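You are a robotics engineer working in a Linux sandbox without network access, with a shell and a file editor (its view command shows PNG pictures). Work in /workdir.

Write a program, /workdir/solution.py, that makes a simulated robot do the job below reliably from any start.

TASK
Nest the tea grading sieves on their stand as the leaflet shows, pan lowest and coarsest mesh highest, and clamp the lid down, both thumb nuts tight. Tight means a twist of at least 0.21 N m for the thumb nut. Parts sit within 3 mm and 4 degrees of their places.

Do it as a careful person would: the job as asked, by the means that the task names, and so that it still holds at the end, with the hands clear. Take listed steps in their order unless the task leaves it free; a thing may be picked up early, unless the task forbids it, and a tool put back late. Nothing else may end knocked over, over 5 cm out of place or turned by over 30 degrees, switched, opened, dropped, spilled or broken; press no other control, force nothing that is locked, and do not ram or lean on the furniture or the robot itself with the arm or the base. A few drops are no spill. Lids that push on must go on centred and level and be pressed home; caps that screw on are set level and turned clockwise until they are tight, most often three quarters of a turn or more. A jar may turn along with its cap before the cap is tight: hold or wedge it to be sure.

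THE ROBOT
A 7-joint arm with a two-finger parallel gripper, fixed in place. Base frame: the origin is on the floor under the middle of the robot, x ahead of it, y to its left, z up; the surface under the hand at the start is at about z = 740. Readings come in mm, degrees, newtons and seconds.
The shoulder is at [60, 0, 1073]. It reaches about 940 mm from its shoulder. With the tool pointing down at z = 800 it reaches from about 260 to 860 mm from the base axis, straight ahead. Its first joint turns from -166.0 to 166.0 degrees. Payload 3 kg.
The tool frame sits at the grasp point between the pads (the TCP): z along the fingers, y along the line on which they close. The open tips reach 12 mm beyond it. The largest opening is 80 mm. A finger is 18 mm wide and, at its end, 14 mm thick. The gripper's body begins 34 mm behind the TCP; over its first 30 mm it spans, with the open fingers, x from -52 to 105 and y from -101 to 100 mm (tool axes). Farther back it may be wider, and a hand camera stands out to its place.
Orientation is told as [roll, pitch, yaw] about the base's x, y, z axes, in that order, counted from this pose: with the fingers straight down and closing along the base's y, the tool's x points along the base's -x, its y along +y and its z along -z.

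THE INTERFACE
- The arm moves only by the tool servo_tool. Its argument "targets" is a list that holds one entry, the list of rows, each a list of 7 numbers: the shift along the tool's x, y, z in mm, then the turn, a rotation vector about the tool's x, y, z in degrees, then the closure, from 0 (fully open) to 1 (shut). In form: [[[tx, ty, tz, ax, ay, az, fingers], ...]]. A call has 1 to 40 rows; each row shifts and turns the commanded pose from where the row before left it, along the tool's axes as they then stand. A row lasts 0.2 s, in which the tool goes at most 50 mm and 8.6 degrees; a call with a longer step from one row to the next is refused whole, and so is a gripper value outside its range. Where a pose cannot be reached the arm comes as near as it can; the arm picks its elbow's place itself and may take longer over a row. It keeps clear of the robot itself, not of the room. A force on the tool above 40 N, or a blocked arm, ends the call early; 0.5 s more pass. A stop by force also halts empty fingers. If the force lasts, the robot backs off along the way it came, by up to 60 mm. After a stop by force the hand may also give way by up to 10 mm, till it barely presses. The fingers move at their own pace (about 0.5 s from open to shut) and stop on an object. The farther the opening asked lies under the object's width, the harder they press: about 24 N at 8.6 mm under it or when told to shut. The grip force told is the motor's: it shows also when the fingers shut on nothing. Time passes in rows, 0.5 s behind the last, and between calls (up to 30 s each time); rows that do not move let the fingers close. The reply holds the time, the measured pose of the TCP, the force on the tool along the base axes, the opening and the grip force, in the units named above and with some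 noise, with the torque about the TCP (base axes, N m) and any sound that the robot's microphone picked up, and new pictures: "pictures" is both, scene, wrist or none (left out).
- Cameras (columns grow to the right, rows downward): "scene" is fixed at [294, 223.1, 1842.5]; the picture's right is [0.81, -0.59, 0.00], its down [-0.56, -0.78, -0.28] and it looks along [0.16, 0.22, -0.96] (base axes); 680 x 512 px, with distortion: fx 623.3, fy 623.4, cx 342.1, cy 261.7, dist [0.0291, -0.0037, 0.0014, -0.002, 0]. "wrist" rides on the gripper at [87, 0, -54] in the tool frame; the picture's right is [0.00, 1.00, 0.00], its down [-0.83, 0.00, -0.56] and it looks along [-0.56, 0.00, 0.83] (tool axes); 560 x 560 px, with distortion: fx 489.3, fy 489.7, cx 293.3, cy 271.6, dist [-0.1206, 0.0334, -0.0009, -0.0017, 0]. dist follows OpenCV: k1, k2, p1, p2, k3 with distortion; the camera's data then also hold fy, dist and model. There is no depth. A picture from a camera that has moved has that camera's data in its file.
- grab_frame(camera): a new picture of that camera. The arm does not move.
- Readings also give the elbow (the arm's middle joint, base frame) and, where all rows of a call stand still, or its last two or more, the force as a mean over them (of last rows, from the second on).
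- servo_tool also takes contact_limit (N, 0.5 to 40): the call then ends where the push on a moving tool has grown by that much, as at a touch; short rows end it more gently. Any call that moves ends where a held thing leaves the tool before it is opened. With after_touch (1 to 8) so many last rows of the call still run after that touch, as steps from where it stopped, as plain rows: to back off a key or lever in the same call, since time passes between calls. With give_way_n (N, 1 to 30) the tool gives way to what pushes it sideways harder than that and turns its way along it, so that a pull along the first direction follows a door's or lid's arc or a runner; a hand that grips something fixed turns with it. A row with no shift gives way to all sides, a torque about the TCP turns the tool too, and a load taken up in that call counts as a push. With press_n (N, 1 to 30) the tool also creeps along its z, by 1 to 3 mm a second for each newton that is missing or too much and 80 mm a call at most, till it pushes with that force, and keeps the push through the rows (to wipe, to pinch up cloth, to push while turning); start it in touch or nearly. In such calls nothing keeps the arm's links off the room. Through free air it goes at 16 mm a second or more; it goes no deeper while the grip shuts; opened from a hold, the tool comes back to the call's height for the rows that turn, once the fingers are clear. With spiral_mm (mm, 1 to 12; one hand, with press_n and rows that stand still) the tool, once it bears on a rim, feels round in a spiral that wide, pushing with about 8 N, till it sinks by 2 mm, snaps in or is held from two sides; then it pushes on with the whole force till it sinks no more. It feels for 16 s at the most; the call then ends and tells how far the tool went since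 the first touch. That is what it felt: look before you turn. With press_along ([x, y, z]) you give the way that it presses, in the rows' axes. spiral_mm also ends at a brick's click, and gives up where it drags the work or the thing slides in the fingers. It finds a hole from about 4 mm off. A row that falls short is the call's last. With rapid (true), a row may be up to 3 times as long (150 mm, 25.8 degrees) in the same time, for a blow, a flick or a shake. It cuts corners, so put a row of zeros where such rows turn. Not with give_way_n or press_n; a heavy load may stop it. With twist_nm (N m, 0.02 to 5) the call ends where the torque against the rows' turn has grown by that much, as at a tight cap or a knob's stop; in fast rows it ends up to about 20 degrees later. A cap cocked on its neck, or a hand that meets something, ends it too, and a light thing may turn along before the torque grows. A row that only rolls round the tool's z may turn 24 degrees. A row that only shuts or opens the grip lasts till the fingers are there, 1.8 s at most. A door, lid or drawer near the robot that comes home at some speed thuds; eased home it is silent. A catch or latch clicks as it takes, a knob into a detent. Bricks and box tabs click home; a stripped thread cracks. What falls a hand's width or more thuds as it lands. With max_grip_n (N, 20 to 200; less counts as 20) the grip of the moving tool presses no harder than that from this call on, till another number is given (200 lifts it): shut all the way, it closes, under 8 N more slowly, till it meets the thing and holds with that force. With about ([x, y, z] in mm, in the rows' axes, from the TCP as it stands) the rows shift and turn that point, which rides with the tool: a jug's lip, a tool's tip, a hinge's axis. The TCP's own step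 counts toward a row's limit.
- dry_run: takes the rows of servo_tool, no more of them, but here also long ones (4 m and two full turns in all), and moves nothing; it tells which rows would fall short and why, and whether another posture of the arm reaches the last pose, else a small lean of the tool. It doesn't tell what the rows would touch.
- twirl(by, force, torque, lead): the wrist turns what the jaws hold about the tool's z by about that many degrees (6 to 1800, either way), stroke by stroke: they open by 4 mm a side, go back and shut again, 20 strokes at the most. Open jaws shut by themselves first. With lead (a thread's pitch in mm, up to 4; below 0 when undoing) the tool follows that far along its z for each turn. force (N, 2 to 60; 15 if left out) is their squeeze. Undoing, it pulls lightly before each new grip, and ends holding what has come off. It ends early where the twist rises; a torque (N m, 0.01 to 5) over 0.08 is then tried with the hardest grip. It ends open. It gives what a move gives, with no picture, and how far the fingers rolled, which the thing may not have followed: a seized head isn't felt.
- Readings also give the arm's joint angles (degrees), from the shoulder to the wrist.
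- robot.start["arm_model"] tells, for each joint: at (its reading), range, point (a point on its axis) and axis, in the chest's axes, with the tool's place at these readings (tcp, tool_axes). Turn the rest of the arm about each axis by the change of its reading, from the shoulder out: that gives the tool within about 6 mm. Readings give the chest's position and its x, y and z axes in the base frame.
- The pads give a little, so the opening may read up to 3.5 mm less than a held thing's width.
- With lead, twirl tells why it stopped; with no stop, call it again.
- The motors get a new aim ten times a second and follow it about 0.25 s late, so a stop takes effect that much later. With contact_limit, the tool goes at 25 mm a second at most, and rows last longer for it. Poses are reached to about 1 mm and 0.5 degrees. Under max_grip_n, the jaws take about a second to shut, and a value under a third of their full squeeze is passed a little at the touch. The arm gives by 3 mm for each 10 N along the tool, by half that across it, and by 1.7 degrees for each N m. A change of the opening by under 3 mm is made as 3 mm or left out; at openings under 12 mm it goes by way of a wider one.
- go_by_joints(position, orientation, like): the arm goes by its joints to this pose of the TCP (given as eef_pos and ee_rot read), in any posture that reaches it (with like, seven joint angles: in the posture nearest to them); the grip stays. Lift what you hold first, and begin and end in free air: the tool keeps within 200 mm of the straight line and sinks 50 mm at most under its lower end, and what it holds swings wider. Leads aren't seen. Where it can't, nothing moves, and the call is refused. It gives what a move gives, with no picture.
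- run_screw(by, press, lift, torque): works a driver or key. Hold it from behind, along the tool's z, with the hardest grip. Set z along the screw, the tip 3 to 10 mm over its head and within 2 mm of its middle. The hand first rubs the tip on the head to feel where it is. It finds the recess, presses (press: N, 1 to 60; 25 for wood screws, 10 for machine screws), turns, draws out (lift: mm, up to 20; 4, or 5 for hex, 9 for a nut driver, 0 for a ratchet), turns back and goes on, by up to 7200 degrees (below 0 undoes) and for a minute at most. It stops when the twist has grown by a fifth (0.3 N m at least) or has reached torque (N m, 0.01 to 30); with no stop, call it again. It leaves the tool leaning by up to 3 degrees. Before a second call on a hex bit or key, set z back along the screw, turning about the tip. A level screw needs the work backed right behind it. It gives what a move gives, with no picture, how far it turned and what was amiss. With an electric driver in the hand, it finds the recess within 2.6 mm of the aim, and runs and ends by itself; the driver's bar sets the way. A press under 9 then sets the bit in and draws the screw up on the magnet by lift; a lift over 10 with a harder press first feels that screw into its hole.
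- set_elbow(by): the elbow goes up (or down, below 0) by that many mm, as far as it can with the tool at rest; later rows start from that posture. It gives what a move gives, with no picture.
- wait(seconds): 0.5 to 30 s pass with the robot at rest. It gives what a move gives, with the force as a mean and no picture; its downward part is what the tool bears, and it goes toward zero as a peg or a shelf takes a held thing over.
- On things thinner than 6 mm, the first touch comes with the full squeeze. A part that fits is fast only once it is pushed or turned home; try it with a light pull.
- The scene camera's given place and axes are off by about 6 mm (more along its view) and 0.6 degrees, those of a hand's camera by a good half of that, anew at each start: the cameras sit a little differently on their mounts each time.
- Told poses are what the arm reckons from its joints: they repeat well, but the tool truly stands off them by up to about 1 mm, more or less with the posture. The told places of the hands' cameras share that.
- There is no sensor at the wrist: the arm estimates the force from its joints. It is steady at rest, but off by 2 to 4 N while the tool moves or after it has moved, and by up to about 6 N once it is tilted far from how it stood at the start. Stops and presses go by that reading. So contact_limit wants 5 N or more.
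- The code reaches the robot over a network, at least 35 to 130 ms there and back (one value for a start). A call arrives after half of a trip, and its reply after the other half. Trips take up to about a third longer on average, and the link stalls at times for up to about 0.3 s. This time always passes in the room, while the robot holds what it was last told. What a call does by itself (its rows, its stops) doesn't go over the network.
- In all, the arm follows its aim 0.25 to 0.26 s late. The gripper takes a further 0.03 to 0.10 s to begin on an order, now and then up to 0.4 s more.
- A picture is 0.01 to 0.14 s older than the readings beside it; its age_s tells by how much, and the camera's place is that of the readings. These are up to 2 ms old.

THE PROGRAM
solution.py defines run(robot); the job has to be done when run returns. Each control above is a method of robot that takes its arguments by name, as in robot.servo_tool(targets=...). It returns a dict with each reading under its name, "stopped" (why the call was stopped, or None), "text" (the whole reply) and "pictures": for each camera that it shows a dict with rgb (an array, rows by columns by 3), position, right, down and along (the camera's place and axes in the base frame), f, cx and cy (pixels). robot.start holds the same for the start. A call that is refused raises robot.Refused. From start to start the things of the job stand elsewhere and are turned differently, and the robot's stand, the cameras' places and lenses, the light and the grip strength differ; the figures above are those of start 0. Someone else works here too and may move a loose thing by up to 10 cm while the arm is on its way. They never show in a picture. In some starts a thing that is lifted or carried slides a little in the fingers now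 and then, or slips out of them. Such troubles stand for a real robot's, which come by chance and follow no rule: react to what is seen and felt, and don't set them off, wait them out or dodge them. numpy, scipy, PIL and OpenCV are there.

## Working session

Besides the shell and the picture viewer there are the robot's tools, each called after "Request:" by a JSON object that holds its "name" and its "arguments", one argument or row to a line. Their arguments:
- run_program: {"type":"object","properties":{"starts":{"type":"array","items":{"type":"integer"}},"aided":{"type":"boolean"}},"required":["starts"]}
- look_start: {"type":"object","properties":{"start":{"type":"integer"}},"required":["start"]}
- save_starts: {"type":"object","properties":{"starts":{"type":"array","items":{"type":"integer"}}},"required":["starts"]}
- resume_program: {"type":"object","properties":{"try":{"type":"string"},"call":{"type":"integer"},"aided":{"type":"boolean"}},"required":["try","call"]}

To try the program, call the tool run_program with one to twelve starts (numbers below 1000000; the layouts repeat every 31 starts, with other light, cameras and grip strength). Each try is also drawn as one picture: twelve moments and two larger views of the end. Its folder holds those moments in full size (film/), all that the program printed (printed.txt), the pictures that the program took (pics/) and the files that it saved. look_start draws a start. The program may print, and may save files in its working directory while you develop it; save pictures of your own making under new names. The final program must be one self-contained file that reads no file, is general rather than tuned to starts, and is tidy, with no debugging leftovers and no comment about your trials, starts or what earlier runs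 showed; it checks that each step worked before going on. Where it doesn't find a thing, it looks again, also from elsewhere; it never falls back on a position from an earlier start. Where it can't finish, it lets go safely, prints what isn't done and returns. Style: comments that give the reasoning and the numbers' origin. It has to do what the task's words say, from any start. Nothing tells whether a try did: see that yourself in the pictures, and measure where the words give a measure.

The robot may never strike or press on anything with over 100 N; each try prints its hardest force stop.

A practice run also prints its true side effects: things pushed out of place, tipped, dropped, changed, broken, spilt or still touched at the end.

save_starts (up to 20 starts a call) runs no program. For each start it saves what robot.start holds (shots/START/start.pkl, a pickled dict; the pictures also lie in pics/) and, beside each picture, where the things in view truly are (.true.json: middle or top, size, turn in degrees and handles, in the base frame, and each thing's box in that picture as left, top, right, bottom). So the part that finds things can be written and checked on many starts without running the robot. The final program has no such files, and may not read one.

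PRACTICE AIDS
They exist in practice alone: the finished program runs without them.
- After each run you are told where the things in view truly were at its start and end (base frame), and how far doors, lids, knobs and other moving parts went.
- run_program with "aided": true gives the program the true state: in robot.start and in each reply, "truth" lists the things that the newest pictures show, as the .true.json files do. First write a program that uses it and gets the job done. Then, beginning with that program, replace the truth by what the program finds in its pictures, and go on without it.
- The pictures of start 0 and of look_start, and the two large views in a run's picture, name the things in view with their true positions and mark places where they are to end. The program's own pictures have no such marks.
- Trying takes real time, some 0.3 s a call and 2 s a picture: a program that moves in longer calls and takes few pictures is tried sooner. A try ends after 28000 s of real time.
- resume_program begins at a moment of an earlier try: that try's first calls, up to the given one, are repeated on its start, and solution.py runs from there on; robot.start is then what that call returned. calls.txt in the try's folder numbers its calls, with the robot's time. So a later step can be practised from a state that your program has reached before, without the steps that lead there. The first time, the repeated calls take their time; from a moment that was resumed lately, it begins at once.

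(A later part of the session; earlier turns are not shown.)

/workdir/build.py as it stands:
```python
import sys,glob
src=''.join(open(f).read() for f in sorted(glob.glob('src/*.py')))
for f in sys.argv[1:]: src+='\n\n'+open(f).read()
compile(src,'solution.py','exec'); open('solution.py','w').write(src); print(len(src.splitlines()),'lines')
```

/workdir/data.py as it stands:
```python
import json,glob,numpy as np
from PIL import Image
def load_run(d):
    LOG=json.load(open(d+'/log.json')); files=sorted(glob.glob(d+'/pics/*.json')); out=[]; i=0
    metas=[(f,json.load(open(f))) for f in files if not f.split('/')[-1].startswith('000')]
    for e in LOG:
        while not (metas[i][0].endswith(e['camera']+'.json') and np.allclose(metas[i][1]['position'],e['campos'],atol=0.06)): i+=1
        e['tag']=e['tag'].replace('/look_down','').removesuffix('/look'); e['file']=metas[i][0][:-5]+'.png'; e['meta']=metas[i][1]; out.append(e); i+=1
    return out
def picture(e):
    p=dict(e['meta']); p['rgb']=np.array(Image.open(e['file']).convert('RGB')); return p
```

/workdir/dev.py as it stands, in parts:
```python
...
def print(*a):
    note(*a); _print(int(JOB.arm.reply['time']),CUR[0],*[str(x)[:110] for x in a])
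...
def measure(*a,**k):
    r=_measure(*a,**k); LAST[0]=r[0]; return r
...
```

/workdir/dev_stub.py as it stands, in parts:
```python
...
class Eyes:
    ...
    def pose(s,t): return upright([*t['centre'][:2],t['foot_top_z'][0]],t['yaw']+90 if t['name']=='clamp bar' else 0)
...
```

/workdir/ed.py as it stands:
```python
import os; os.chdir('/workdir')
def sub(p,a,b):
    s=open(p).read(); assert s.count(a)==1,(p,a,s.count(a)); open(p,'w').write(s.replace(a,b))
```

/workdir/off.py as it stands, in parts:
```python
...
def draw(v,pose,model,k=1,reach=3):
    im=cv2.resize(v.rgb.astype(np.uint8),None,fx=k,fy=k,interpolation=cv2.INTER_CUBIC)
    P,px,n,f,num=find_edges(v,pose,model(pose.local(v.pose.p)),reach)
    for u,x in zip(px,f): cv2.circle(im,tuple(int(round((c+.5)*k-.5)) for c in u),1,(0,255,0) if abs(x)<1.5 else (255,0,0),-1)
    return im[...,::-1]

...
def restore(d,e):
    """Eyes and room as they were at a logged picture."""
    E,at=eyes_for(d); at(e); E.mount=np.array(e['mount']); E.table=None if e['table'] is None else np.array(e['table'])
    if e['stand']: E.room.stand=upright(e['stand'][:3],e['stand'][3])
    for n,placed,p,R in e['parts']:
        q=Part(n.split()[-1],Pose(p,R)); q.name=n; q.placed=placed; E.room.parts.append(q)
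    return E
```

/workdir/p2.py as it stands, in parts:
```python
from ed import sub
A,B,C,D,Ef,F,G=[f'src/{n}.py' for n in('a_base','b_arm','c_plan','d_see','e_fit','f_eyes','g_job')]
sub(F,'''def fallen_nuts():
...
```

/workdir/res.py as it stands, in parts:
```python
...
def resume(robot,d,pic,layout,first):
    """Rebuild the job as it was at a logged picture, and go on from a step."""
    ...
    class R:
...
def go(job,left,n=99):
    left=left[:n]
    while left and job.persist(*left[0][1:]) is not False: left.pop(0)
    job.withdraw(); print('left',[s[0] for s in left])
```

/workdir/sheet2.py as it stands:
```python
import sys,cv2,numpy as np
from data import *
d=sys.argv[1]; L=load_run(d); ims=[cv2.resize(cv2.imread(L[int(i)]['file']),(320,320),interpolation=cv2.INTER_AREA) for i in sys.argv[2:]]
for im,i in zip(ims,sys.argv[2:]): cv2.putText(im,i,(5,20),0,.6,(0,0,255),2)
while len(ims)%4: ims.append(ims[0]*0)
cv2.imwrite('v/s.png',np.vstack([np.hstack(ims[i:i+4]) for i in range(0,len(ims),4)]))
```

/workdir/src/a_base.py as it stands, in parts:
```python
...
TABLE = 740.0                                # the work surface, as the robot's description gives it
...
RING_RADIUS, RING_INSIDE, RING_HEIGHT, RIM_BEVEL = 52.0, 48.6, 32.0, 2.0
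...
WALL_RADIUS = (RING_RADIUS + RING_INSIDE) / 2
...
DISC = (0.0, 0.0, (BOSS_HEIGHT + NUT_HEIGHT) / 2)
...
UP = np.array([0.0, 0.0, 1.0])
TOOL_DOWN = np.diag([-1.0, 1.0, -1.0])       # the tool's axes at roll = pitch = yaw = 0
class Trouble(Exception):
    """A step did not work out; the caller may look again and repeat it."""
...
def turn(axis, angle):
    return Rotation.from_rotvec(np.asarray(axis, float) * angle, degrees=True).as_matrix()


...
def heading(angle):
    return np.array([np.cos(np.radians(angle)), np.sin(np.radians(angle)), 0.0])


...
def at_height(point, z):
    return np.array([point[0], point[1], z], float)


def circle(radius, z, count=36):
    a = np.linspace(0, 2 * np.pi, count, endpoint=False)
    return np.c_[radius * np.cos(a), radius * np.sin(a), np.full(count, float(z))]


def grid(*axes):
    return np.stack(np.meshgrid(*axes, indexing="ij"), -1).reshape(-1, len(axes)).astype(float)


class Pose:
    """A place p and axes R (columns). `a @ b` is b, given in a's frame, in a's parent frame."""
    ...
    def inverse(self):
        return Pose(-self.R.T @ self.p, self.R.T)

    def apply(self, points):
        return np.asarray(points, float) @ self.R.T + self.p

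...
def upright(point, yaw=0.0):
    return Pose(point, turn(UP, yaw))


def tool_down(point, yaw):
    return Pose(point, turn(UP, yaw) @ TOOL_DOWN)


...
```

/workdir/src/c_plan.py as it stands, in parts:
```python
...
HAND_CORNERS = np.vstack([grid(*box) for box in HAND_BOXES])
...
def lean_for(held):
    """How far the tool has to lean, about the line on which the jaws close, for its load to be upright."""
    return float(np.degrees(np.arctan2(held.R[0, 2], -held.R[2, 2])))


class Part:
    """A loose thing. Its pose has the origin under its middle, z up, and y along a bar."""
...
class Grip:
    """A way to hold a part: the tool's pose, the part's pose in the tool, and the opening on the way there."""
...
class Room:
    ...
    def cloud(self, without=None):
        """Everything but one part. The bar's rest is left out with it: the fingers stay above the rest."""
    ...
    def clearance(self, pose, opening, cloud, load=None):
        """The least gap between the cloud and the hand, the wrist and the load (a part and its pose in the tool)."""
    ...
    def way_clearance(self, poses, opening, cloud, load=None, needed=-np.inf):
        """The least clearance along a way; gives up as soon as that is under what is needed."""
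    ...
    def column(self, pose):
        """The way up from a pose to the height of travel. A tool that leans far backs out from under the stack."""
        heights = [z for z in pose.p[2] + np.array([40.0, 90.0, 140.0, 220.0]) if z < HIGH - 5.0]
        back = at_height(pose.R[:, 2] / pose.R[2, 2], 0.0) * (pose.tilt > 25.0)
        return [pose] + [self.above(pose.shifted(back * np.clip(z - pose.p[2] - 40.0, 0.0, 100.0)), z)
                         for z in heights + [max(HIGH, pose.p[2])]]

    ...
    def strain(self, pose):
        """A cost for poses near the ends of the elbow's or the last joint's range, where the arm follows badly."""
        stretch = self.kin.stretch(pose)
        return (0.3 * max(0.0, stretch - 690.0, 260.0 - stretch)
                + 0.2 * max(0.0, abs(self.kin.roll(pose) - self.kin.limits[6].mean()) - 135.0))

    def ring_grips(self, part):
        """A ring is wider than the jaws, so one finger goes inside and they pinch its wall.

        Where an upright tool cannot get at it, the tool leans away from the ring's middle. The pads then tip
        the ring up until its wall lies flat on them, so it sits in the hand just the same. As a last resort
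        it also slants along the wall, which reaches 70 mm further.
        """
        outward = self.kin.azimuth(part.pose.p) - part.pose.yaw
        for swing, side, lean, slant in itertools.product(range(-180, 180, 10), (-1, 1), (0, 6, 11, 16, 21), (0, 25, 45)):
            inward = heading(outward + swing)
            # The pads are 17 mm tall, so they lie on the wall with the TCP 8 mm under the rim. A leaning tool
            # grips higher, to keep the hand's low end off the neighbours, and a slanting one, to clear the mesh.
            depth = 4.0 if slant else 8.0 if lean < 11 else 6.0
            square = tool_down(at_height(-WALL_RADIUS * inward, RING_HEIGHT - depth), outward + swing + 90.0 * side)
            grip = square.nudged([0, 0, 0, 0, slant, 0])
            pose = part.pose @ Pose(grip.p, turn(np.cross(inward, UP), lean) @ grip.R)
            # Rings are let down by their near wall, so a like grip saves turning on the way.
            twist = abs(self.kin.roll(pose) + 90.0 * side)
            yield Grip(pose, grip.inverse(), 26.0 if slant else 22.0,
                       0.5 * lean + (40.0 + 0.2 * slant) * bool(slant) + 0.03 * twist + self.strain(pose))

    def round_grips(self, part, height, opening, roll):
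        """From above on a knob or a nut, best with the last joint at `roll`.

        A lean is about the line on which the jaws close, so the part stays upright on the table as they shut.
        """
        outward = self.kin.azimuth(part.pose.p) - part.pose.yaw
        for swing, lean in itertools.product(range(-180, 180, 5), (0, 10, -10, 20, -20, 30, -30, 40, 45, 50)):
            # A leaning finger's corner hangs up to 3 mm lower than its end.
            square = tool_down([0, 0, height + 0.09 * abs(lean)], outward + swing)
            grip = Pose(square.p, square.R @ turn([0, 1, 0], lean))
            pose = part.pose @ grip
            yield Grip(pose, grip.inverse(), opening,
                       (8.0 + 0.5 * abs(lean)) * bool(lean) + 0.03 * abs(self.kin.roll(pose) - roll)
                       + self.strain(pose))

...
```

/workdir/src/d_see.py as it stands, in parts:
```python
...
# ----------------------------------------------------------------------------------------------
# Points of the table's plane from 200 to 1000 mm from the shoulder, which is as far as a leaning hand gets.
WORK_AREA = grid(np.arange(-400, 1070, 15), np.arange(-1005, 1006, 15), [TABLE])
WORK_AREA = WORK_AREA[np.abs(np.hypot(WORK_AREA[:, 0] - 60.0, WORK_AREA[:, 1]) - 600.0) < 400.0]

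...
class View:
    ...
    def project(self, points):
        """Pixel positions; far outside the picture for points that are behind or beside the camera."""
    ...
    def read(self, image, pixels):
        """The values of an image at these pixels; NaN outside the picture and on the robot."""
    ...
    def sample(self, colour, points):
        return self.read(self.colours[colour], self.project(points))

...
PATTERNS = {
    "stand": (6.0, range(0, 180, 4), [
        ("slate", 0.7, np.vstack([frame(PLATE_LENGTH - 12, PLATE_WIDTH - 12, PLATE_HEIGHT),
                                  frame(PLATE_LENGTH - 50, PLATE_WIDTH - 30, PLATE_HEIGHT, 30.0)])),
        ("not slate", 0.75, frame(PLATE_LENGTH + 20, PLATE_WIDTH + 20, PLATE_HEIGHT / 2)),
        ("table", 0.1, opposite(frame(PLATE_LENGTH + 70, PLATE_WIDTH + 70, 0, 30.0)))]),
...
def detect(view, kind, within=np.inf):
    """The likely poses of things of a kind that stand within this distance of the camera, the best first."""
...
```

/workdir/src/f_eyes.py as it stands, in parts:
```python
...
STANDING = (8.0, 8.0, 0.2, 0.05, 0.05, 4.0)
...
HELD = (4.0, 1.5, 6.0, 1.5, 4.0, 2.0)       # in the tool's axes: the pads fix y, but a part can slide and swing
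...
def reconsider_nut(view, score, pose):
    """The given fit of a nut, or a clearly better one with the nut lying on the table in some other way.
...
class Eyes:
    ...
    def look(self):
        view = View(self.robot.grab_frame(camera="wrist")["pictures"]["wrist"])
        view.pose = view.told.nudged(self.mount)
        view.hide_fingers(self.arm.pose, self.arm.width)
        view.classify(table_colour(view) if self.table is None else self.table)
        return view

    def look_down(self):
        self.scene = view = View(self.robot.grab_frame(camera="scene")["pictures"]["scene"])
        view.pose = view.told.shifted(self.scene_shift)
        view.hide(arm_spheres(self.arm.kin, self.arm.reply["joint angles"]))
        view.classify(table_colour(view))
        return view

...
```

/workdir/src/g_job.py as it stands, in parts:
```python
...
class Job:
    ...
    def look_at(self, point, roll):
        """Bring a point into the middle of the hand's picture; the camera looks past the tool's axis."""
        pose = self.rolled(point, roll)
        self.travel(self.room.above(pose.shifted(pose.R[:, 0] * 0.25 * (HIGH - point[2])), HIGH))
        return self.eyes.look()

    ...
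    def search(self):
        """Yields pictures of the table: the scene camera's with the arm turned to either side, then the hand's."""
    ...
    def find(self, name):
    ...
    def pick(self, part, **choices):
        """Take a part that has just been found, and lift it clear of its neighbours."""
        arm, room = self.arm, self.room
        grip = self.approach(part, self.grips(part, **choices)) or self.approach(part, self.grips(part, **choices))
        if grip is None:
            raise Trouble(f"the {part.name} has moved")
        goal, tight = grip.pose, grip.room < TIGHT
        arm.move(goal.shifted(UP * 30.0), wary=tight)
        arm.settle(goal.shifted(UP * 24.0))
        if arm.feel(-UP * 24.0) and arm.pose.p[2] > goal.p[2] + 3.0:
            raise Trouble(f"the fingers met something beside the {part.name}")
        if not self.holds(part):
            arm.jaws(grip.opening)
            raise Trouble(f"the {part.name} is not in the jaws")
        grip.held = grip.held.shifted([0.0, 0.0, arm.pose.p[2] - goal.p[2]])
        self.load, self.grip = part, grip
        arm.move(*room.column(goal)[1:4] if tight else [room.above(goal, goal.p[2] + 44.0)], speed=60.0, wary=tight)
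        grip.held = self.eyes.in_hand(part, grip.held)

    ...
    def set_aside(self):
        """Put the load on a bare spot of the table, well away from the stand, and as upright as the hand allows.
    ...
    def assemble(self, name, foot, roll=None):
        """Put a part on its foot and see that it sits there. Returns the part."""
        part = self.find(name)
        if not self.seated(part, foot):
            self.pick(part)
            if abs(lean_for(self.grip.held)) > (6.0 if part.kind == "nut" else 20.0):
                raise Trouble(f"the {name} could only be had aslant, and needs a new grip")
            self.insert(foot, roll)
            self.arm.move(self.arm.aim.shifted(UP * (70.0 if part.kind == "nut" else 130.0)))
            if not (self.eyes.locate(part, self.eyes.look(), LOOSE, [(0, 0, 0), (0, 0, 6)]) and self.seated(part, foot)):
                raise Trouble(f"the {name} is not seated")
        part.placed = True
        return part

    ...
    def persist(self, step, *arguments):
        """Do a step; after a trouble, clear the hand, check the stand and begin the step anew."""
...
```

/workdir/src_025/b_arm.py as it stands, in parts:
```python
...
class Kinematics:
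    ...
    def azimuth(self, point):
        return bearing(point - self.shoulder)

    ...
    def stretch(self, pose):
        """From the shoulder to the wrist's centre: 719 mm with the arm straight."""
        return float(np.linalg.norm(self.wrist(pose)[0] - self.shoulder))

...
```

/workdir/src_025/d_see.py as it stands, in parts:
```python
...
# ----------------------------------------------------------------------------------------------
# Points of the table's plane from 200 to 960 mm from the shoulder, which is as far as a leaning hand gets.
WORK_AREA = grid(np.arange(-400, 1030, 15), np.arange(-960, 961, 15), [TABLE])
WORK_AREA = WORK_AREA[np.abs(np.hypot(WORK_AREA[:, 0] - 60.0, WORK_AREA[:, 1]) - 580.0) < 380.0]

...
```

Request:
{"name": "resume_program", "arguments": {
  "try": "026_start92",
  "call": 337,
  "aided": true
}}

```text
start 92: the program crashed; ended at 561 s after 14 calls; force stops 0; side effects: none; picture: runs/027_start92/film.png
truly, at the start (base frame, mm): sieve stand middle [637.0, 149.0, 849.0], turned -82.0 degrees; brass pan middle [724.0, -269.0, 756.0], turned 170.0 degrees; blue sieve middle [627.0, 348.0, 756.0], turned -83.0 degrees; green sieve middle [458.0, -154.0, 756.0], turned -65.0 degrees; yellow sieve middle [752.0, 535.0, 756.0], turned -75.0 degrees; orange sieve middle [661.0, -99.0, 756.0], turned -61.0 degrees; red sieve middle [347.0, 251.0, 756.0], turned -67.0 degrees; sieve lid middle [456.0, 486.0, 753.0], turned 151.0 degrees; clamp bar middle [485.0, 216.0, 758.0], turned -97.0 degrees; thumb nut middle [408.0, 16.0, 748.0], turned -88.0 degrees; thumb nut middle [578.0, -334.0, 748.0], turned -34.0 degrees; bar rest middle [485.0, 216.0, 746.0], turned -97.0 degrees
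truly, at the end (base frame, mm): sieve stand middle [637.0, 149.0, 849.0], turned -82.0 degrees; brass pan middle [637.0, 149.0, 772.0], turned -151.0 degrees; blue sieve middle [638.0, 149.0, 796.0], turned -99.0 degrees; green sieve middle [638.0, 150.0, 820.0], turned -31.0 degrees; yellow sieve middle [637.0, 150.0, 844.0], turned -100.0 degrees; orange sieve middle [638.0, 150.0, 868.0], turned -37.0 degrees; red sieve middle [637.0, 150.0, 892.0], turned -93.0 degrees; sieve lid middle [638.0, 149.0, 913.0], turned 114.0 degrees; clamp bar middle [637.0, 149.0, 933.0], turned 98.0 degrees; thumb nut middle [649.0, 70.0, 954.0], turned -88.0 degrees; thumb nut middle [574.0, -425.0, 748.0], turned -108.0 degrees
Traceback (most recent call last):
  File "solution.py", line 1775, in run
    lay(job,90); job.grips=grips
    ~~~^^^^^^^^
  File "solution.py", line 1766, in lay
    nut=job.find('nut'); job.pick(nut); g=job.grip; L=lean_for(g.held)
                         ~~~~~~~~^^^^^
  File "solution.py", line 1712, in g
    r=f(self,*a,**k); after(self,r,*a,**k); return r
  File "solution.py", line 1490, in pick
    arm.move(*room.column(goal)[1:4] if tight else [room.above(goal, goal.p[2] + 44.0)], speed=60.0, wary=tight)
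    ~~~~~~~~^^^^^^^^^^^^^^^^^^^^^^^^^^^^^^^^^^^^^^^^^^^^^^^^^^^^^^^^^^^^^^^^^^^^^^^^^^^^^^^^^^^^^^^^^^^^^^^^^^^^
  File "solution.py", line 271, in move
    raise Trouble(stopped)
<run_path>.Trouble: stopped in row 4: the held thing left the tool; the commanded pose is now the measured one
```

```bash
cd /workdir && cat > r92.py <<'E'
def lay(job):
    nut=job.find('nut'); t=np.degrees(np.arccos(nut.pose.R[2,2])); print('tilt',t)
    if 80<t<100: return
    want=90 if t>30 else 60
    grips=job.grips
    job.grips=lambda part:[g for g in grips(part) if any(-30<=lean_for(g.held)+s*want<=45 for s in(1,-1))]
    try: job.pick(nut)
    finally: job.grips=grips
    g=job.grip; L=lean_for(g.held)
    lean=np.clip(min((L+want,L-want),key=lambda l:abs(l-7.5)),-30,45); print('L',L,lean)
    tool=Pose([0,0,0],TOOL_DOWN@turn([0,1,0],lean)); low=min(Part('nut',tool@g.held).lowest,tool.apply(HAND_CORNERS)[:,2].min()+3)
    g.held=tool.inverse()@upright(UP*low); job.set_aside()
    nut=job.room.parts
    for roll in (0,-90,-150): job.look_at(job.arm.pose.p*[1,1,0]+UP*TABLE if roll==0 else P[0],roll) if P.append(at_height(job.arm.pose.p,TABLE)) is None else 0
    next(job.search())
P=[]
def run(robot):
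    job,left=resume(robot,'025_start92',79,30,'put the left nut on')
    nut=[p for p in job.room.parts if p.kind=='nut' and not p.placed][0]; nut.pose=upright([572,-425,740])
    job.persist(lay,job)
    go(job,left,1)
E
python build.py dev.py res.py r92.py
```

```text
1785 lines
```

Request:
{"name": "resume_program", "arguments": {
  "try": "026_start92",
  "call": 337,
  "aided": true
}}

```text
start 92: the program ran to its end; ended at 728 s after 116 calls; force stops 0; side effects: none; picture: runs/028_start92/film.png
truly, at the start (base frame, mm): sieve stand middle [637.0, 149.0, 849.0], turned -82.0 degrees; brass pan middle [724.0, -269.0, 756.0], turned 170.0 degrees; blue sieve middle [627.0, 348.0, 756.0], turned -83.0 degrees; green sieve middle [458.0, -154.0, 756.0], turned -65.0 degrees; yellow sieve middle [752.0, 535.0, 756.0], turned -75.0 degrees; orange sieve middle [661.0, -99.0, 756.0], turned -61.0 degrees; red sieve middle [347.0, 251.0, 756.0], turned -67.0 degrees; sieve lid middle [456.0, 486.0, 753.0], turned 151.0 degrees; clamp bar middle [485.0, 216.0, 758.0], turned -97.0 degrees; thumb nut middle [408.0, 16.0, 748.0], turned -88.0 degrees; thumb nut middle [578.0, -334.0, 748.0], turned -34.0 degrees; bar rest middle [485.0, 216.0, 746.0], turned -97.0 degrees
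truly, at the end (base frame, mm): sieve stand middle [637.0, 149.0, 849.0], turned -81.0 degrees; brass pan middle [637.0, 149.0, 772.0], turned -151.0 degrees; blue sieve middle [638.0, 149.0, 796.0], turned -99.0 degrees; green sieve middle [638.0, 150.0, 820.0], turned -31.0 degrees; yellow sieve middle [637.0, 150.0, 844.0], turned -100.0 degrees; orange sieve middle [637.0, 150.0, 868.0], turned -37.0 degrees; red sieve middle [637.0, 150.0, 892.0], turned -93.0 degrees; sieve lid middle [638.0, 149.0, 913.0], turned 114.0 degrees; clamp bar middle [637.0, 149.0, 933.0], turned 99.0 degrees; thumb nut middle [649.0, 70.0, 954.0], turned -88.0 degrees; thumb nut middle [625.0, 228.0, 954.0], turned 91.0 degrees; bar rest middle [485.0, 216.0, 746.0], turned -97.0 degrees; leaflet middle [893.0, 109.0, 873.0], turned -89.0 degrees
541 nut tilt 43.99989803720425
562 nut L 74.90945346311376 -15.090546536886237
607 nut Trouble: the nut could only be had aslant, and needs a new grip
654 nut Trouble: stopped in row 21: the held thing left the tool; the commanded pose is now the measured one
685 nut Trouble: stopped in row 4: the held thing left the tool; the commanded pose is now the measured one
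728 nut left []
```

```bash
cd /workdir && cut -c1-200 runs/028_start92/detail.txt | sed -n 8,70p; python sheet2.py runs/028_start92 4 5 6 8 9 10 11 12
```

```text
  552.6   locate nut True 0.40 [ 572.3 -425.9  746.5] tilt 44.0 in stand [-147.9 -559.     6.5] ERR [-0.6 -0.3  0.6] truetilt 43
  559.7   feel -24.0 False z 760.2
  562.2   pic 3 lay/g/pick/g/in_hand/look
  562.2   in_hand nut 0.75 change [-0.6 -0.5 -0.1] 0.9deg w 29.2 ERR [-0.6 -0.8  1.3] truetilt 42
  562.2 picked nut room 23 lean 30 roll -54
  562.2 L 74.90945346311376 -15.090546536886237
  567.6   feel -25.0 False z 758.3
  568.8 released at [ 560.6 -449.8  758.2]
  574.5   pic 4 lay/look_at/look
  577.6   pic 5 lay/look_at/look
  579.8   pic 6 lay/look_at/look
  584.3   pic 7 lay/search/look_down
  588.4   pic 8 fit_nut/assemble/g/find/confirm/look_at/look
  588.4   observe ['nut [ 575.9 -451.7  756. ] 90 ERR [-0.5 -0.7  1. ] truetilt 90']
  588.4 found nut [ 575.9 -451.7  756. ]
  596.0   pic 9 fit_nut/assemble/g/pick/approach/look
  596.0   locate nut True 0.89 [ 575.3 -451.5  756. ] tilt 90.0 in stand [-148.8 -584.7   16. ] ERR [-1.2 -0.6  1. ] truetilt 90
  598.3   pic 10 fit_nut/assemble/g/pick/approach/look
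  598.3   locate nut True 0.26 [ 575.9 -451.8  756. ] tilt 90.0 in stand [-148.3 -585.1   16. ] ERR [-0.6 -0.9  1. ] truetilt 90
  604.4   feel -24.0 False z 761.5
  607.0   pic 11 fit_nut/assemble/g/pick/g/in_hand/look
  607.0   in_hand nut 0.69 change [4.8 0.4 1.8] 0.8deg w 29.2 ERR [-2.4 -0.8 -2.9] truetilt 90
  607.0 picked nut room 8 lean 45 roll 40
  607.0 Trouble: the nut could only be had aslant, and needs a new grip
  620.6   feel -25.0 False z 758.7
  621.7 released at [ 605.6 -389.4  758.7]
  629.3   pic 12 look_at/look
  629.3   follow True 0.69 [636.2 148.8 740. ] 8.5
  632.5   pic 13 fit_nut/assemble/g/find/confirm/look_at/look
  632.5   observe ['nut [ 606.9 -390.4  740. ] 0 ERR [-1.1 -0.4  0.5] truetilt 0']
  632.5 found nut [ 606.9 -390.4  740. ]
  640.6   pic 14 fit_nut/assemble/g/pick/approach/look
  640.6   locate nut True 0.88 [ 607. -390.  740.] tilt 0.0 in stand [-108.4 -528.6   -0. ] ERR [-1.   0.   0.5] truetilt 0
  642.6   pic 15 fit_nut/assemble/g/pick/approach/look
  642.6   locate nut True 0.87 [ 607.6 -390.1  740. ] tilt 0.0 in stand [-107.8 -528.7   -0. ] ERR [-0.4 -0.1  0.5] truetilt 0
  646.6   feel -24.0 False z 756.0
  649.1   pic 16 fit_nut/assemble/g/pick/g/in_hand/look
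  649.1   in_hand nut 0.83 change [-0.3 -0.3 -0. ] 0.2deg w 29.2 ERR [-0.3 -0.9  0.1] truetilt 0
  649.1 picked nut room 50 lean 0 roll -45
  654.3   STOP time: 654.3 | eef_pos: [501.5, -0.6, 801.1] | ee_rot: [0.0, -0.1, 45.6] | wrist_force: [-0.9, -1.4, -0.4] | moment: [0.29, -0.14, 0.08] | width: 0.0 | finger_force: 17.9 | joint angles:
  654.3 Trouble: stopped in row 21: the held thing left the tool; the commanded pose is now the measured one
  656.6 released at [501.6  -0.7 800.9]
  662.9   pic 17 look_at/look
  662.9   follow True 0.70 [636.2 148.8 740. ] 8.5
  666.1   pic 18 fit_nut/assemble/g/find/confirm/look_at/look
  666.1   observe ['nut [508.4 -39.1 740. ] 0 ERR [-0.6 -0.1  0.5] truetilt 0']
  666.1 found nut [508.4 -39.1 740. ]
  674.4   pic 19 fit_nut/assemble/g/pick/approach/look
  674.4   locate nut True 0.85 [508.8 -39.3 740. ] tilt 0.0 in stand [-153.8 -167.3   -0. ] ERR [-0.2 -0.3  0.5] truetilt 0
  676.4   pic 20 fit_nut/assemble/g/pick/approach/look
  676.4   locate nut True 0.89 [508.8 -39.1 739.9] tilt 0.0 in stand [-153.8 -167.    -0.1] ERR [-0.2 -0.1  0.4] truetilt 0
  682.5   feel -24.0 False z 755.3
  685.0   STOP time: 685.0 | eef_pos: [508.4, -40.4, 800.2] | ee_rot: [0.0, -0.1, 40.0] | wrist_force: [-1.3, -1.6, -0.6] | moment: [0.31, -0.15, -0.01] | width: 0.0 | finger_force: 17.7 | joint angle
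  685.0 Trouble: stopped in row 4: the held thing left the tool; the commanded pose is now the measured one
  687.1 released at [508.3 -40.4 800.1]
  692.5   pic 21 look_at/look
  692.5   follow True 0.70 [636.2 148.8 740. ] 8.5
  695.8   pic 22 fit_nut/assemble/g/find/confirm/look_at/look
  695.8   observe ['nut [510.2 -38.9 740. ] 0 ERR [-0.8  0.1  0.5] truetilt 0']
  695.8 found nut [510.2 -38.9 740. ]
  704.0   pic 23 fit_nut/assemble/g/pick/approach/look
  704.0   locate nut True 0.87 [510.3 -38.9 740. ] tilt 0.0 in stand [-152.2 -167.1   -0. ] ERR [-0.7  0.1  0.5] truetilt 0
  705.9   pic 24 fit_nut/assemble/g/pick/approach/look
```

View /workdir/v/s.png

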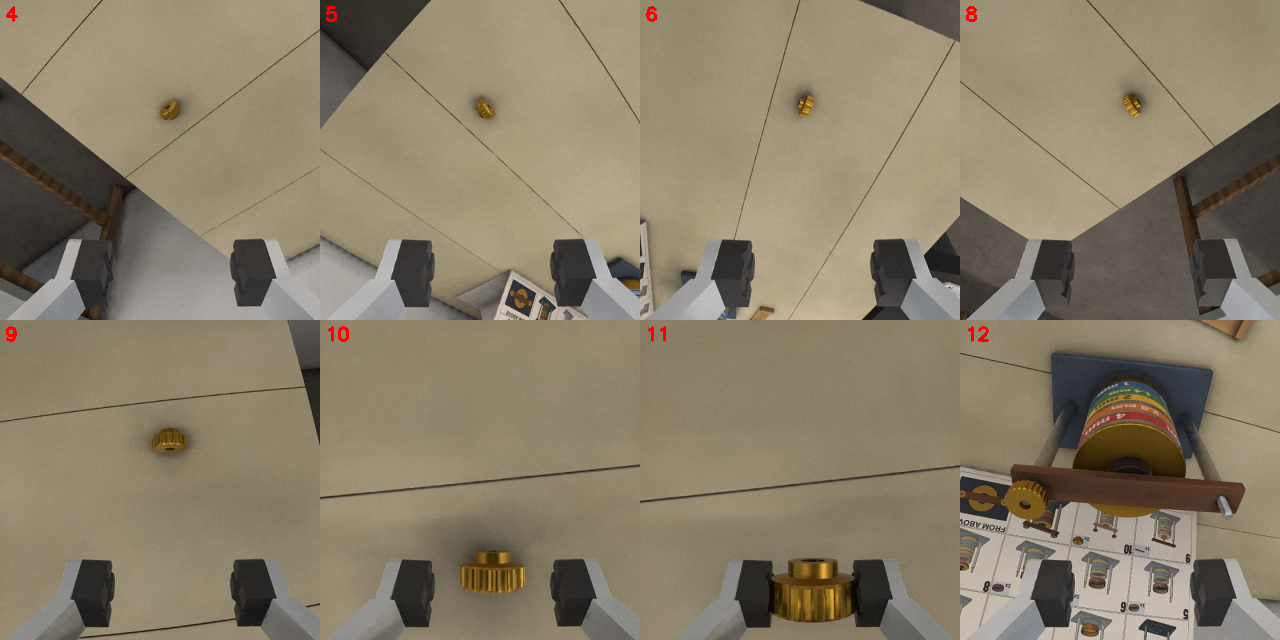

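```bash
cd /workdir && cat > t_flip.py <<'E'
from off import *
d=sys.argv[1]; L=load_run(d)
for i in map(int,sys.argv[2:]):
    e=L[i]; E=restore(d,e); v=E.look() if e['camera']=='wrist' else E.look_down(); t0=time.time()
    T=[t for t in e['truth'] if t['name']=='thumb nut' and t['centre'][2]<800]
    print(i,e['tag'],[(t['centre'],t['tilt']) for t in T])
    for t in T:
        P=at_height(t['centre'],TABLE)+grid(np.arange(-24,25,2),np.arange(-24,25,2),[0])
        print('   brass share',np.nanmean(v.sample('brass',P[:,None]+PATTERNS['nut'][2][0][2]),axis=1).max().round(2),
          np.nanmean(v.sample('brass',P[:,None]+circle(9,15,12)),axis=1).max().round(2))
    print('   detect',[p.p for p in detect(v,'nut')])
    if e['camera']=='wrist':
      for rough in detect(v,'nut',420):
        s,p=measure(v,'nut',rough,STANDING); s2,p=reconsider_nut(v,s,p); print('   ',round(s,2),round(s2,2),p.apply([0,0,8.5]),p.R[:,2])
E
python t_flip.py runs/028_start92 4 5 6 7 8 9 10
cat > r102.py <<'E'
def run(robot):
    job,left=resume(robot,'025_start102',32,9,'nest the yellow sieve'); go(job,left,1)
E
python build.py dev.py res.py r102.py
```

```text
4 lay/look_at [([568.0, -450.0, 755.0], 90)]
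   brass share 1.0 1.0
   detect [array([ 566., -452.,  740.])]
    0.51 0.89 [ 566.27 -450.15  755.99] [-0.99  0.11 -0.  ]
5 lay/look_at [([568.0, -450.0, 755.0], 90)]
   brass share 0.77 0.96
   detect [array([ 565.8, -449.6,  740. ])]
    0.47 0.88 [ 566.61 -451.34  756.  ] [-0.99  0.12 -0.  ]
6 lay/look_at [([568.0, -450.0, 755.0], 90)]
   brass share 0.75 1.0
   detect [array([ 564., -450.,  740.])]
    0.36 0.56 [ 567.41 -451.84  756.  ] [-1.    0.08  0.  ]
7 lay/search [([568.0, -450.0, 755.0], 90)]
   brass share 0.73 0.98
   detect [array([ 563., -425.,  740.]), array([731.8,  70.6, 740. ])]
8 fit_nut/assemble/g/find/confirm/look_at [([568.0, -450.0, 755.0], 90)]
   brass share 0.87 1.0
   detect [array([ 565., -449.,  740.])]
    0.43 0.71 [ 567.49 -450.71  755.99] [-0.99  0.12  0.  ]
9 fit_nut/assemble/g/pick/approach [([568.0, -450.0, 755.0], 90)]
   brass share 0.89 0.99
   detect [array([ 567., -451.,  740.])]
    0.47 0.89 [ 566.84 -450.63  755.98] [-0.99  0.11 -0.  ]
10 fit_nut/assemble/g/pick/approach [([568.0, -450.0, 755.0], 90)]
   brass share 0.75 1.0
   detect [array([ 564.5, -451.5,  740. ])]
    0.22 0.66 [ 567.42 -450.85  755.99] [-0.99  0.11  0.  ]
1766 lines
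```

Request:
{"name": "resume_program", "arguments": {
  "try": "025_start102",
  "call": 119,
  "aided": true
}}

```text
start 102: the program ran to its end; ended at 301 s after 60 calls; force stops 0; side effects: none; picture: runs/029_start102/film.png
truly, at the start (base frame, mm): sieve stand middle [660.0, 113.0, 849.0], turned -90.0 degrees; brass pan middle [701.0, -236.0, 756.0], turned -90.0 degrees; blue sieve middle [698.0, 290.0, 756.0], turned -90.0 degrees; green sieve middle [497.0, -97.0, 756.0], turned -64.0 degrees; yellow sieve middle [789.0, 448.0, 756.0], turned -136.0 degrees; orange sieve middle [699.0, -81.0, 756.0], turned -85.0 degrees; red sieve middle [572.0, 315.0, 756.0], turned -94.0 degrees; sieve lid middle [436.0, 393.0, 753.0], turned 176.0 degrees; clamp bar middle [528.0, 103.0, 758.0], turned -101.0 degrees; thumb nut middle [575.0, -258.0, 748.0], turned 31.0 degrees; thumb nut middle [769.0, -352.0, 748.0], turned -101.0 degrees
truly, at the end (base frame, mm): sieve stand middle [660.0, 113.0, 849.0], turned -90.0 degrees; brass pan middle [660.0, 114.0, 772.0], turned -55.0 degrees; blue sieve middle [660.0, 113.0, 796.0], turned -99.0 degrees; green sieve middle [660.0, 113.0, 820.0], turned -38.0 degrees; yellow sieve middle [875.0, 447.0, 756.0], turned -136.0 degrees; orange sieve middle [699.0, -81.0, 756.0], turned -85.0 degrees; red sieve middle [572.0, 315.0, 756.0], turned -94.0 degrees; sieve lid middle [436.0, 393.0, 753.0], turned 176.0 degrees; clamp bar middle [395.0, 179.0, 745.0], turned -101.0 degrees; thumb nut middle [575.0, -258.0, 748.0], turned 31.0 degrees; thumb nut middle [769.0, -352.0, 748.0], turned -101.0 degrees
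200 yellow sieve Trouble: there is no room to grip the yellow sieve
207 yellow sieve Trouble: there is no room to grip the yellow sieve
214 yellow sieve Trouble: there is no room to grip the yellow sieve
221 yellow sieve Trouble: there is no room to grip the yellow sieve
229 yellow sieve Trouble: there is no room to grip the yellow sieve
236 yellow sieve Trouble: there is no room to grip the yellow sieve
243 yellow sieve Trouble: there is no room to grip the yellow sieve
250 yellow sieve Trouble: there is no room to grip the yellow sieve
257 yellow sieve Trouble: there is no room to grip the yellow sieve
264 yellow sieve Trouble: there is no room to grip the yellow sieve
271 yellow sieve Trouble: there is no room to grip the yellow sieve
279 yellow sieve Trouble: there is no room to grip the yellow sieve
286 yellow sieve Trouble: there is no room to grip the yellow sieve
293 yellow sieve Trouble: there is no room to grip the yellow sieve
300 yellow sieve Trouble: there is no room to grip the yellow sieve
300 yellow sieve left ['nest the yellow sieve']
```

```bash
cd /workdir && cat > t_far2.py <<'E'
from off import *
d='runs/029_start102'; L=load_run(d); e=L[3]; E=restore(d,e); room=E.room; kin=room.kin
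part=[p for p in room.parts if p.name=='yellow sieve'][0]; print(part.pose.p); cloud=room.cloud(part)
G=[g for g in room.ring_grips(part) if kin.stretch(g.pose)<712]
print(len(G))
for g in sorted(G,key=lambda g:kin.stretch(g.pose))[:400:12]:
    way=room.column(g.pose)
    print(f'cost {g.cost:.0f} tilt {g.pose.tilt:.0f} slant {lean_for(g.held):.0f} stretch {kin.stretch(g.pose):.0f} roll {kin.roll(g.pose):.0f} clear {room.clearance(g.pose,g.opening,cloud):.0f}',[round(kin.stretch(p)) for p in way],round(room.way_clearance(way,g.opening,cloud),1) ,[kin.inverse(p) is not None for p in way])
E
python t_far2.py
```

```text
[875.36 448.61 740.09]
0
```

```bash
cd /workdir && sed -i 's/<712\]/<800]/' t_far2.py && python t_far2.py | head -20
```

```text
[875.36 448.61 740.09]
332
cost 69 tilt 49 slant 45 stretch 722 roll 82 clear -3 [722, 710, 675, 629, 618, 617] -inf [False, True, True, True, True, True]
cost 69 tilt 46 slant 45 stretch 729 roll 102 clear 11 [729, 709, 680, 639, 628, 629] -inf [False, True, True, True, True, True]
cost 70 tilt 47 slant 45 stretch 731 roll 77 clear 6 [731, 709, 687, 653, 650, 656] -inf [False, True, True, True, True, True]
cost 67 tilt 29 slant 25 stretch 735 roll -118 clear 19 [735, 707, 695, 666, 667, 679] -inf [False, True, True, True, True, True]
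cost 73 tilt 47 slant 45 stretch 737 roll -152 clear 6 [737, 709, 709, 710, 673, 599] -inf [False, True, True, True, True, True]
cost 69 tilt 29 slant 25 stretch 739 roll -135 clear 19 [739, 707, 696, 665, 667, 678] -inf [False, True, True, True, True, True]
cost 73 tilt 47 slant 45 stretch 743 roll 69 clear 6 [743, 708, 705, 681, 680, 688] -inf [False, True, True, True, True, True]
cost 68 tilt 27 slant 25 stretch 745 roll -132 clear 29 [745, 708, 707, 680, 682, 695] -inf [False, True, True, True, True, True]
cost 68 tilt 45 slant 45 stretch 746 roll -160 clear 15 [746, 709, 694, 689, 632, 623] -inf [False, True, True, True, True, True]
cost 69 tilt 27 slant 25 stretch 750 roll 92 clear 29 [750, 709, 708, 706, 707, 709] -inf [False, True, True, True, True, True]
cost 73 tilt 26 slant 25 stretch 752 roll 117 clear 34 [752, 710, 710, 701, 705, 710] -inf [False, True, True, True, False, False]
cost 78 tilt 45 slant 45 stretch 755 roll -198 clear 13 [755, 710, 696, 684, 638, 632] -inf [False, False, False, False, False, True]
cost 69 tilt 45 slant 45 stretch 756 roll 89 clear 15 [756, 710, 709, 704, 705, 709] -inf [False, True, True, True, True, True]
cost 79 tilt 47 slant 45 stretch 760 roll 62 clear 6 [760, 708, 710, 709, 708, 709] -inf [False, True, True, True, True, True]
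cost 27 tilt 11 slant 0 stretch 763 roll 90 clear 40 [763, 707, 710, 709, 707, 710] -inf [False, True, True, True, True, True]
cost 69 tilt 25 slant 25 stretch 764 roll -156 clear 36 [764, 707, 709, 706, 709, 707] -inf [False, True, True, True, True, True]
cost 90 tilt 46 slant 45 stretch 767 roll -222 clear 11 [767, 709, 707, 666, 657, 659] -inf [False, False, False, False, False, False]
cost 74 tilt 26 slant 25 stretch 769 roll -174 clear 34 [769, 709, 708, 706, 709, 709] -inf [False, True, True, True, True, True]
```

```bash
cd /workdir && cat > p3.py <<'E'
from ed import sub
A,B,C,D,Ef,F,G=[f'src/{n}.py' for n in('a_base','b_arm','c_plan','d_see','e_fit','f_eyes','g_job')]
s=open(C).read(); a=s.index("        the ring up until its wall lies flat"); b=s.index("    def round_grips")
open(C,'w').write(s[:a]+'''        the ring up until its wall lies flat on them, so it sits in the hand just the same. Beyond even that
        reach the TCP stays short of the wall, and the inner finger draws the ring in as the jaws shut.
        """
        outward = self.kin.azimuth(part.pose.p) - part.pose.yaw
        # Lean, depth of the TCP under the rim, how far it stays short, and the opening. The pads are 17 mm tall,
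        # so they lie wholly on the wall at a depth of 8. A leaning tool grips higher to keep its low end clear.
        # The wide openings leave the inner tip 5 mm under the rim and the outer one just over the table.
        ways = ((0, 8, 0, 22), (6, 8, 0, 22), (11, 6, 0, 22), (16, 6, 0, 22), (21, 6, 0, 22),
                (21, 4, 22, 53), (26, 4, 18, 44), (30, 4, 15, 37))
        for swing, side, (lean, depth, short, opening) in itertools.product(range(-180, 180, 10), (-1, 1), ways):
            inward = heading(outward + swing)
            square = tool_down(at_height(-WALL_RADIUS * inward, RING_HEIGHT - depth), outward + swing + 90.0 * side)
            pose = part.pose @ Pose(square.p - short * inward, turn(np.cross(inward, UP), lean) @ square.R)
            # Rings are let down by their near wall, so a like grip saves turning on the way.
            twist = abs(self.kin.roll(pose) + 90.0 * side)
            yield Grip(pose, square.inverse(), opening, 0.5 * lean + 40.0 * bool(short) + 0.03 * twist + self.strain(pose))

'''+s[b:])
sub(D,"from 200 to 1000 mm","from 200 to 960 mm")
sub(D,"np.arange(-400, 1070, 15), np.arange(-1005, 1006, 15)","np.arange(-400, 1030, 15), np.arange(-960, 961, 15)")
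sub(D,"- 600.0) < 400.0]","- 580.0) < 380.0]")
sub(G,'''            if abs(lean_for(self.grip.held)) > (6.0 if part.kind == "nut" else 20.0):
                raise Trouble(f"the {name} could only be had aslant, and needs a new grip")
''','''            if part.kind == "nut" and abs(lean_for(self.grip.held)) > 6.0:
                raise Trouble("the nut could only be had aslant, and needs a new grip")
''')
sub(G,'''        self.load, self.grip = part, grip
''','''        # The inner finger has to fit into the ring's place when it lets go.
        grip.opening = min(grip.opening, 22.0) if part.kind in ("pan", "sieve") else grip.opening
        self.load, self.grip = part, grip
''')
E
python p3.py; sed -i 's/<800\]/<720]/; s/:400:12/:12/' t_far2.py; python t_far2.py; python build.py dev.py res.py r102.py
```

```text
[875.36 448.61 740.09]
26
cost 59 tilt 30 slant 0 stretch 704 roll 90 clear 6 [704, 696, 660, 627, 629, 641] 5.5 [True, True, True, True, True, True]
cost 59 tilt 30 slant 0 stretch 704 roll -90 clear 6 [704, 696, 660, 627, 629, 641] 5.5 [True, True, True, True, True, True]
cost 61 tilt 30 slant 0 stretch 707 roll 69 clear 6 [707, 699, 664, 632, 633, 645] 5.5 [True, True, True, True, True, True]
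cost 61 tilt 30 slant 0 stretch 707 roll -111 clear 6 [707, 699, 664, 632, 633, 645] 5.5 [True, True, True, True, True, True]
cost 65 tilt 30 slant 0 stretch 707 roll 111 clear 6 [707, 699, 664, 632, 633, 645] -inf [True, True, True, True, True, True]
cost 61 tilt 30 slant 0 stretch 707 roll -69 clear 6 [707, 699, 664, 632, 633, 645] 5.5 [True, True, True, True, True, True]
cost 59 tilt 26 slant 0 stretch 708 roll 90 clear 13 [708, 701, 670, 643, 646, 659] 13.0 [True, True, True, True, True, True]
cost 59 tilt 26 slant 0 stretch 708 roll -90 clear 13 [708, 701, 670, 643, 646, 659] 13.0 [True, True, True, True, True, True]
cost 60 tilt 26 slant 0 stretch 711 roll 72 clear 13 [711, 703, 673, 647, 650, 663] 13.0 [True, True, True, True, True, True]
cost 60 tilt 26 slant 0 stretch 711 roll -108 clear 13 [711, 703, 673, 647, 650, 663] 13.0 [True, True, True, True, True, True]
cost 63 tilt 26 slant 0 stretch 711 roll 108 clear 13 [711, 703, 673, 647, 650, 663] 13.0 [True, True, True, True, True, True]
cost 60 tilt 26 slant 0 stretch 711 roll -72 clear 13 [711, 703, 673, 647, 650, 663] 13.0 [True, True, True, True, True, True]
1768 lines
```

Request:
{"name": "resume_program", "arguments": {
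  "try": "025_start102",
  "call": 119,
  "aided": true
}}

```text
start 102: the program ran to its end; ended at 238 s after 27 calls; force stops 0; side effects: none; picture: runs/030_start102/film.png
truly, at the start (base frame, mm): sieve stand middle [660.0, 113.0, 849.0], turned -90.0 degrees; brass pan middle [701.0, -236.0, 756.0], turned -90.0 degrees; blue sieve middle [698.0, 290.0, 756.0], turned -90.0 degrees; green sieve middle [497.0, -97.0, 756.0], turned -64.0 degrees; yellow sieve middle [789.0, 448.0, 756.0], turned -136.0 degrees; orange sieve middle [699.0, -81.0, 756.0], turned -85.0 degrees; red sieve middle [572.0, 315.0, 756.0], turned -94.0 degrees; sieve lid middle [436.0, 393.0, 753.0], turned 176.0 degrees; clamp bar middle [528.0, 103.0, 758.0], turned -101.0 degrees; thumb nut middle [575.0, -258.0, 748.0], turned 31.0 degrees; thumb nut middle [769.0, -352.0, 748.0], turned -101.0 degrees
truly, at the end (base frame, mm): sieve stand middle [660.0, 113.0, 849.0], turned -90.0 degrees; brass pan middle [660.0, 114.0, 772.0], turned -55.0 degrees; blue sieve middle [660.0, 113.0, 796.0], turned -99.0 degrees; green sieve middle [660.0, 113.0, 820.0], turned -38.0 degrees; yellow sieve middle [660.0, 113.0, 844.0], turned -156.0 degrees; orange sieve middle [699.0, -81.0, 756.0], turned -85.0 degrees; red sieve middle [572.0, 315.0, 756.0], turned -94.0 degrees; sieve lid middle [436.0, 393.0, 753.0], turned 176.0 degrees; clamp bar middle [395.0, 179.0, 745.0], turned -101.0 degrees; thumb nut middle [575.0, -258.0, 748.0], turned 31.0 degrees; thumb nut middle [769.0, -352.0, 748.0], turned -101.0 degrees; bar rest middle [528.0, 103.0, 746.0], turned -101.0 degrees; leaflet middle [870.0, -38.0, 873.0], turned -90.0 degrees
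238 yellow sieve left []
```

```bash
cd /workdir && cut -c1-220 runs/030_start102/detail.txt; cat > t_lie.py <<'E'
from off import *
d='runs/028_start92'; L=load_run(d); ims=[]
for i in (6,8,10,11):
    e=L[i]; E=restore(d,e); v=E.look()
    if i<11:
        rough=detect(v,'nut',420)[0]; s,p=measure(v,'nut',rough,STANDING); s,p=reconsider_nut(v,s,p)
    else: s,p=measure(v,'nut',tool(e),HELD,grid([0],[0],[0,4,8,12]),Pose(*e['held']))
    c=v.project(p.apply(DISC)); r=30 if i<10 else 100; k=10 if i<10 else 3
    im=draw(v,p,nut_edges,k); im=cv2.copyMakeBorder(im,400,400,400,400,0); x,y=(c*k+400).astype(int); ims.append(im[y-r*k//1:y+r*k,x-r*k:x+r*k]); print(s)
cv2.imwrite('v/s.png',cv2.resize(np.hstack(ims),None,fx=.55,fy=.55,interpolation=cv2.INTER_AREA))
E
python t_lie.py
```

```text
  198.4   pic 0 stack/assemble/g/find/confirm/look_at/look
  198.4   observe ['yellow sieve [875.3 448.5 740. ] 0 ERR [0.3 1.5 0. ] truetilt 0', 'red sieve [573.4 315.6 740.1] 0 ERR [1.4 0.6 0.1] truetilt 0']
  199.7   pic 1 stack/assemble/g/find/confirm/look_at/look
  199.7   observe ['yellow sieve [875.9 448.8 740. ] 0 ERR [0.9 1.8 0. ] truetilt 0', 'red sieve [573.9 315.9 740.1] 0 ERR [1.9 0.9 0.1] truetilt 0']
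  199.7 found yellow sieve [875.9 448.8 740. ]
  209.1   pic 2 stack/assemble/g/pick/approach/look
  209.1   locate yellow sieve True 0.93 [875.1 447.4 740.2] tilt 0.0 in stand [214.8 333.4   0.2] ERR [0.1 0.4 0.2] truetilt 0
  211.2   pic 3 stack/assemble/g/pick/approach/look
  211.2   locate yellow sieve True 0.97 [874.8 447.8 740.6] tilt 0.1 in stand [214.5 333.8   0.6] ERR [-0.2  0.8  0.6] truetilt 0
  217.9   feel -24.0 False z 768.8
  220.7   pic 4 stack/assemble/g/pick/g/in_hand/look
  220.7   in_hand yellow sieve 0.91 change [ 0.1 -0.1 -5.5] 0.8deg w 3.3 ERR [-0.3  0.7  0.9] truetilt 26
  220.7 picked yellow sieve room 13 lean 26 roll -90
  229.3   pic 5 stack/assemble/insert/g/in_hand/look
  229.3   in_hand yellow sieve 0.90 change [-0.4  0.3  0.2] 0.4deg w 3.3 ERR [0.8 0.6 1.1] truetilt 0
  233.3   feel -28.0 True z 861.2
  234.5 released at [610.3 106.  861.2]
  236.3   pic 6 stack/assemble/look
  236.3   locate yellow sieve True 0.92 [660.4 114.6 828.5] tilt 0.2 in stand [ 0.3  0.4 88.5] ERR [0.4 1.5 0.5] truetilt 0
  238.0 left []
0.5581395348837209
0.7142857142857143
0.6627906976744186
0.6896551724137931
```

View /workdir/v/s.png

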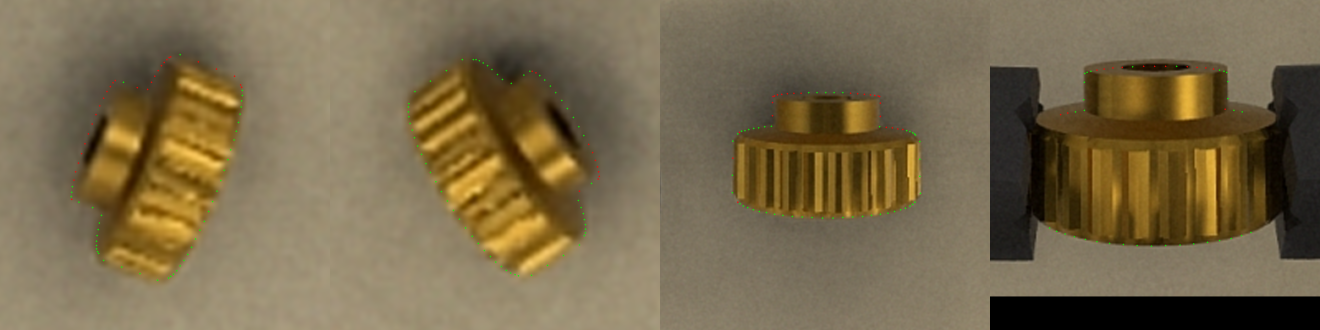

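```bash
cd /workdir && cat > t_lie2.py <<'E'
import off
from off import *
V=[]
for d,I in (('runs/028_start92',(4,5,6,8,9,10)),('runs/026_start92',(0,1,2,5,6,7,11,12))):
    L=load_run(d)
    for i in I:
        E=restore(d,L[i]); v=E.look(); rough=detect(v,'nut',420)[0]; s,p=measure(v,'nut',rough,STANDING); s,p=reconsider_nut(v,s,p); V.append((v,p))
for r in (8,8.5,9):
  for h in (6,6.5,7,7.5):
    off.BOSS_RADIUS=r; off.BOSS_HEIGHT=h
    S=[measure(v,'nut',upright(p.p),(8,8,.5,.05,.05,10),held=upright(p.p).inverse()@p)[0] for v,p in V]; print(r,h,np.round(S,2),np.mean(S).round(3))
E
python t_lie2.py
```

```text
8 6 [0.89 0.86 0.59 0.8  0.89 0.56 0.84 0.75 0.77 0.89 0.88 0.78 0.85 0.87] 0.802
8 6.5 [0.89 0.88 0.58 0.81 0.87 0.64 0.82 0.75 0.7  0.89 0.88 0.83 0.87 0.87] 0.807
8 7 [0.89 0.88 0.6  0.8  0.87 0.59 0.84 0.75 0.66 0.89 0.88 0.73 0.86 0.87] 0.794
8 7.5 [0.88 0.86 0.58 0.77 0.78 0.58 0.83 0.73 0.63 0.86 0.88 0.62 0.85 0.73] 0.757
8.5 6 [0.89 0.86 0.59 0.8  0.89 0.65 0.84 0.75 0.77 0.89 0.88 0.89 0.85 0.87] 0.816
8.5 6.5 [0.89 0.87 0.6  0.81 0.89 0.69 0.82 0.75 0.7  0.89 0.88 0.89 0.87 0.87] 0.818
8.5 7 [0.89 0.87 0.63 0.76 0.89 0.66 0.84 0.75 0.66 0.89 0.88 0.87 0.86 0.87] 0.809
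8.5 7.5 [0.89 0.84 0.61 0.72 0.79 0.63 0.83 0.73 0.63 0.86 0.88 0.75 0.85 0.73] 0.768
9 6 [0.89 0.88 0.6  0.78 0.89 0.64 0.84 0.75 0.77 0.89 0.88 0.89 0.85 0.87] 0.816
9 6.5 [0.89 0.88 0.59 0.71 0.89 0.67 0.82 0.75 0.7  0.89 0.88 0.89 0.87 0.87] 0.809
9 7 [0.89 0.88 0.59 0.69 0.89 0.65 0.84 0.75 0.66 0.89 0.88 0.83 0.86 0.87] 0.799
9 7.5 [0.87 0.85 0.58 0.68 0.8  0.61 0.83 0.73 0.63 0.85 0.87 0.76 0.85 0.75] 0.762
```

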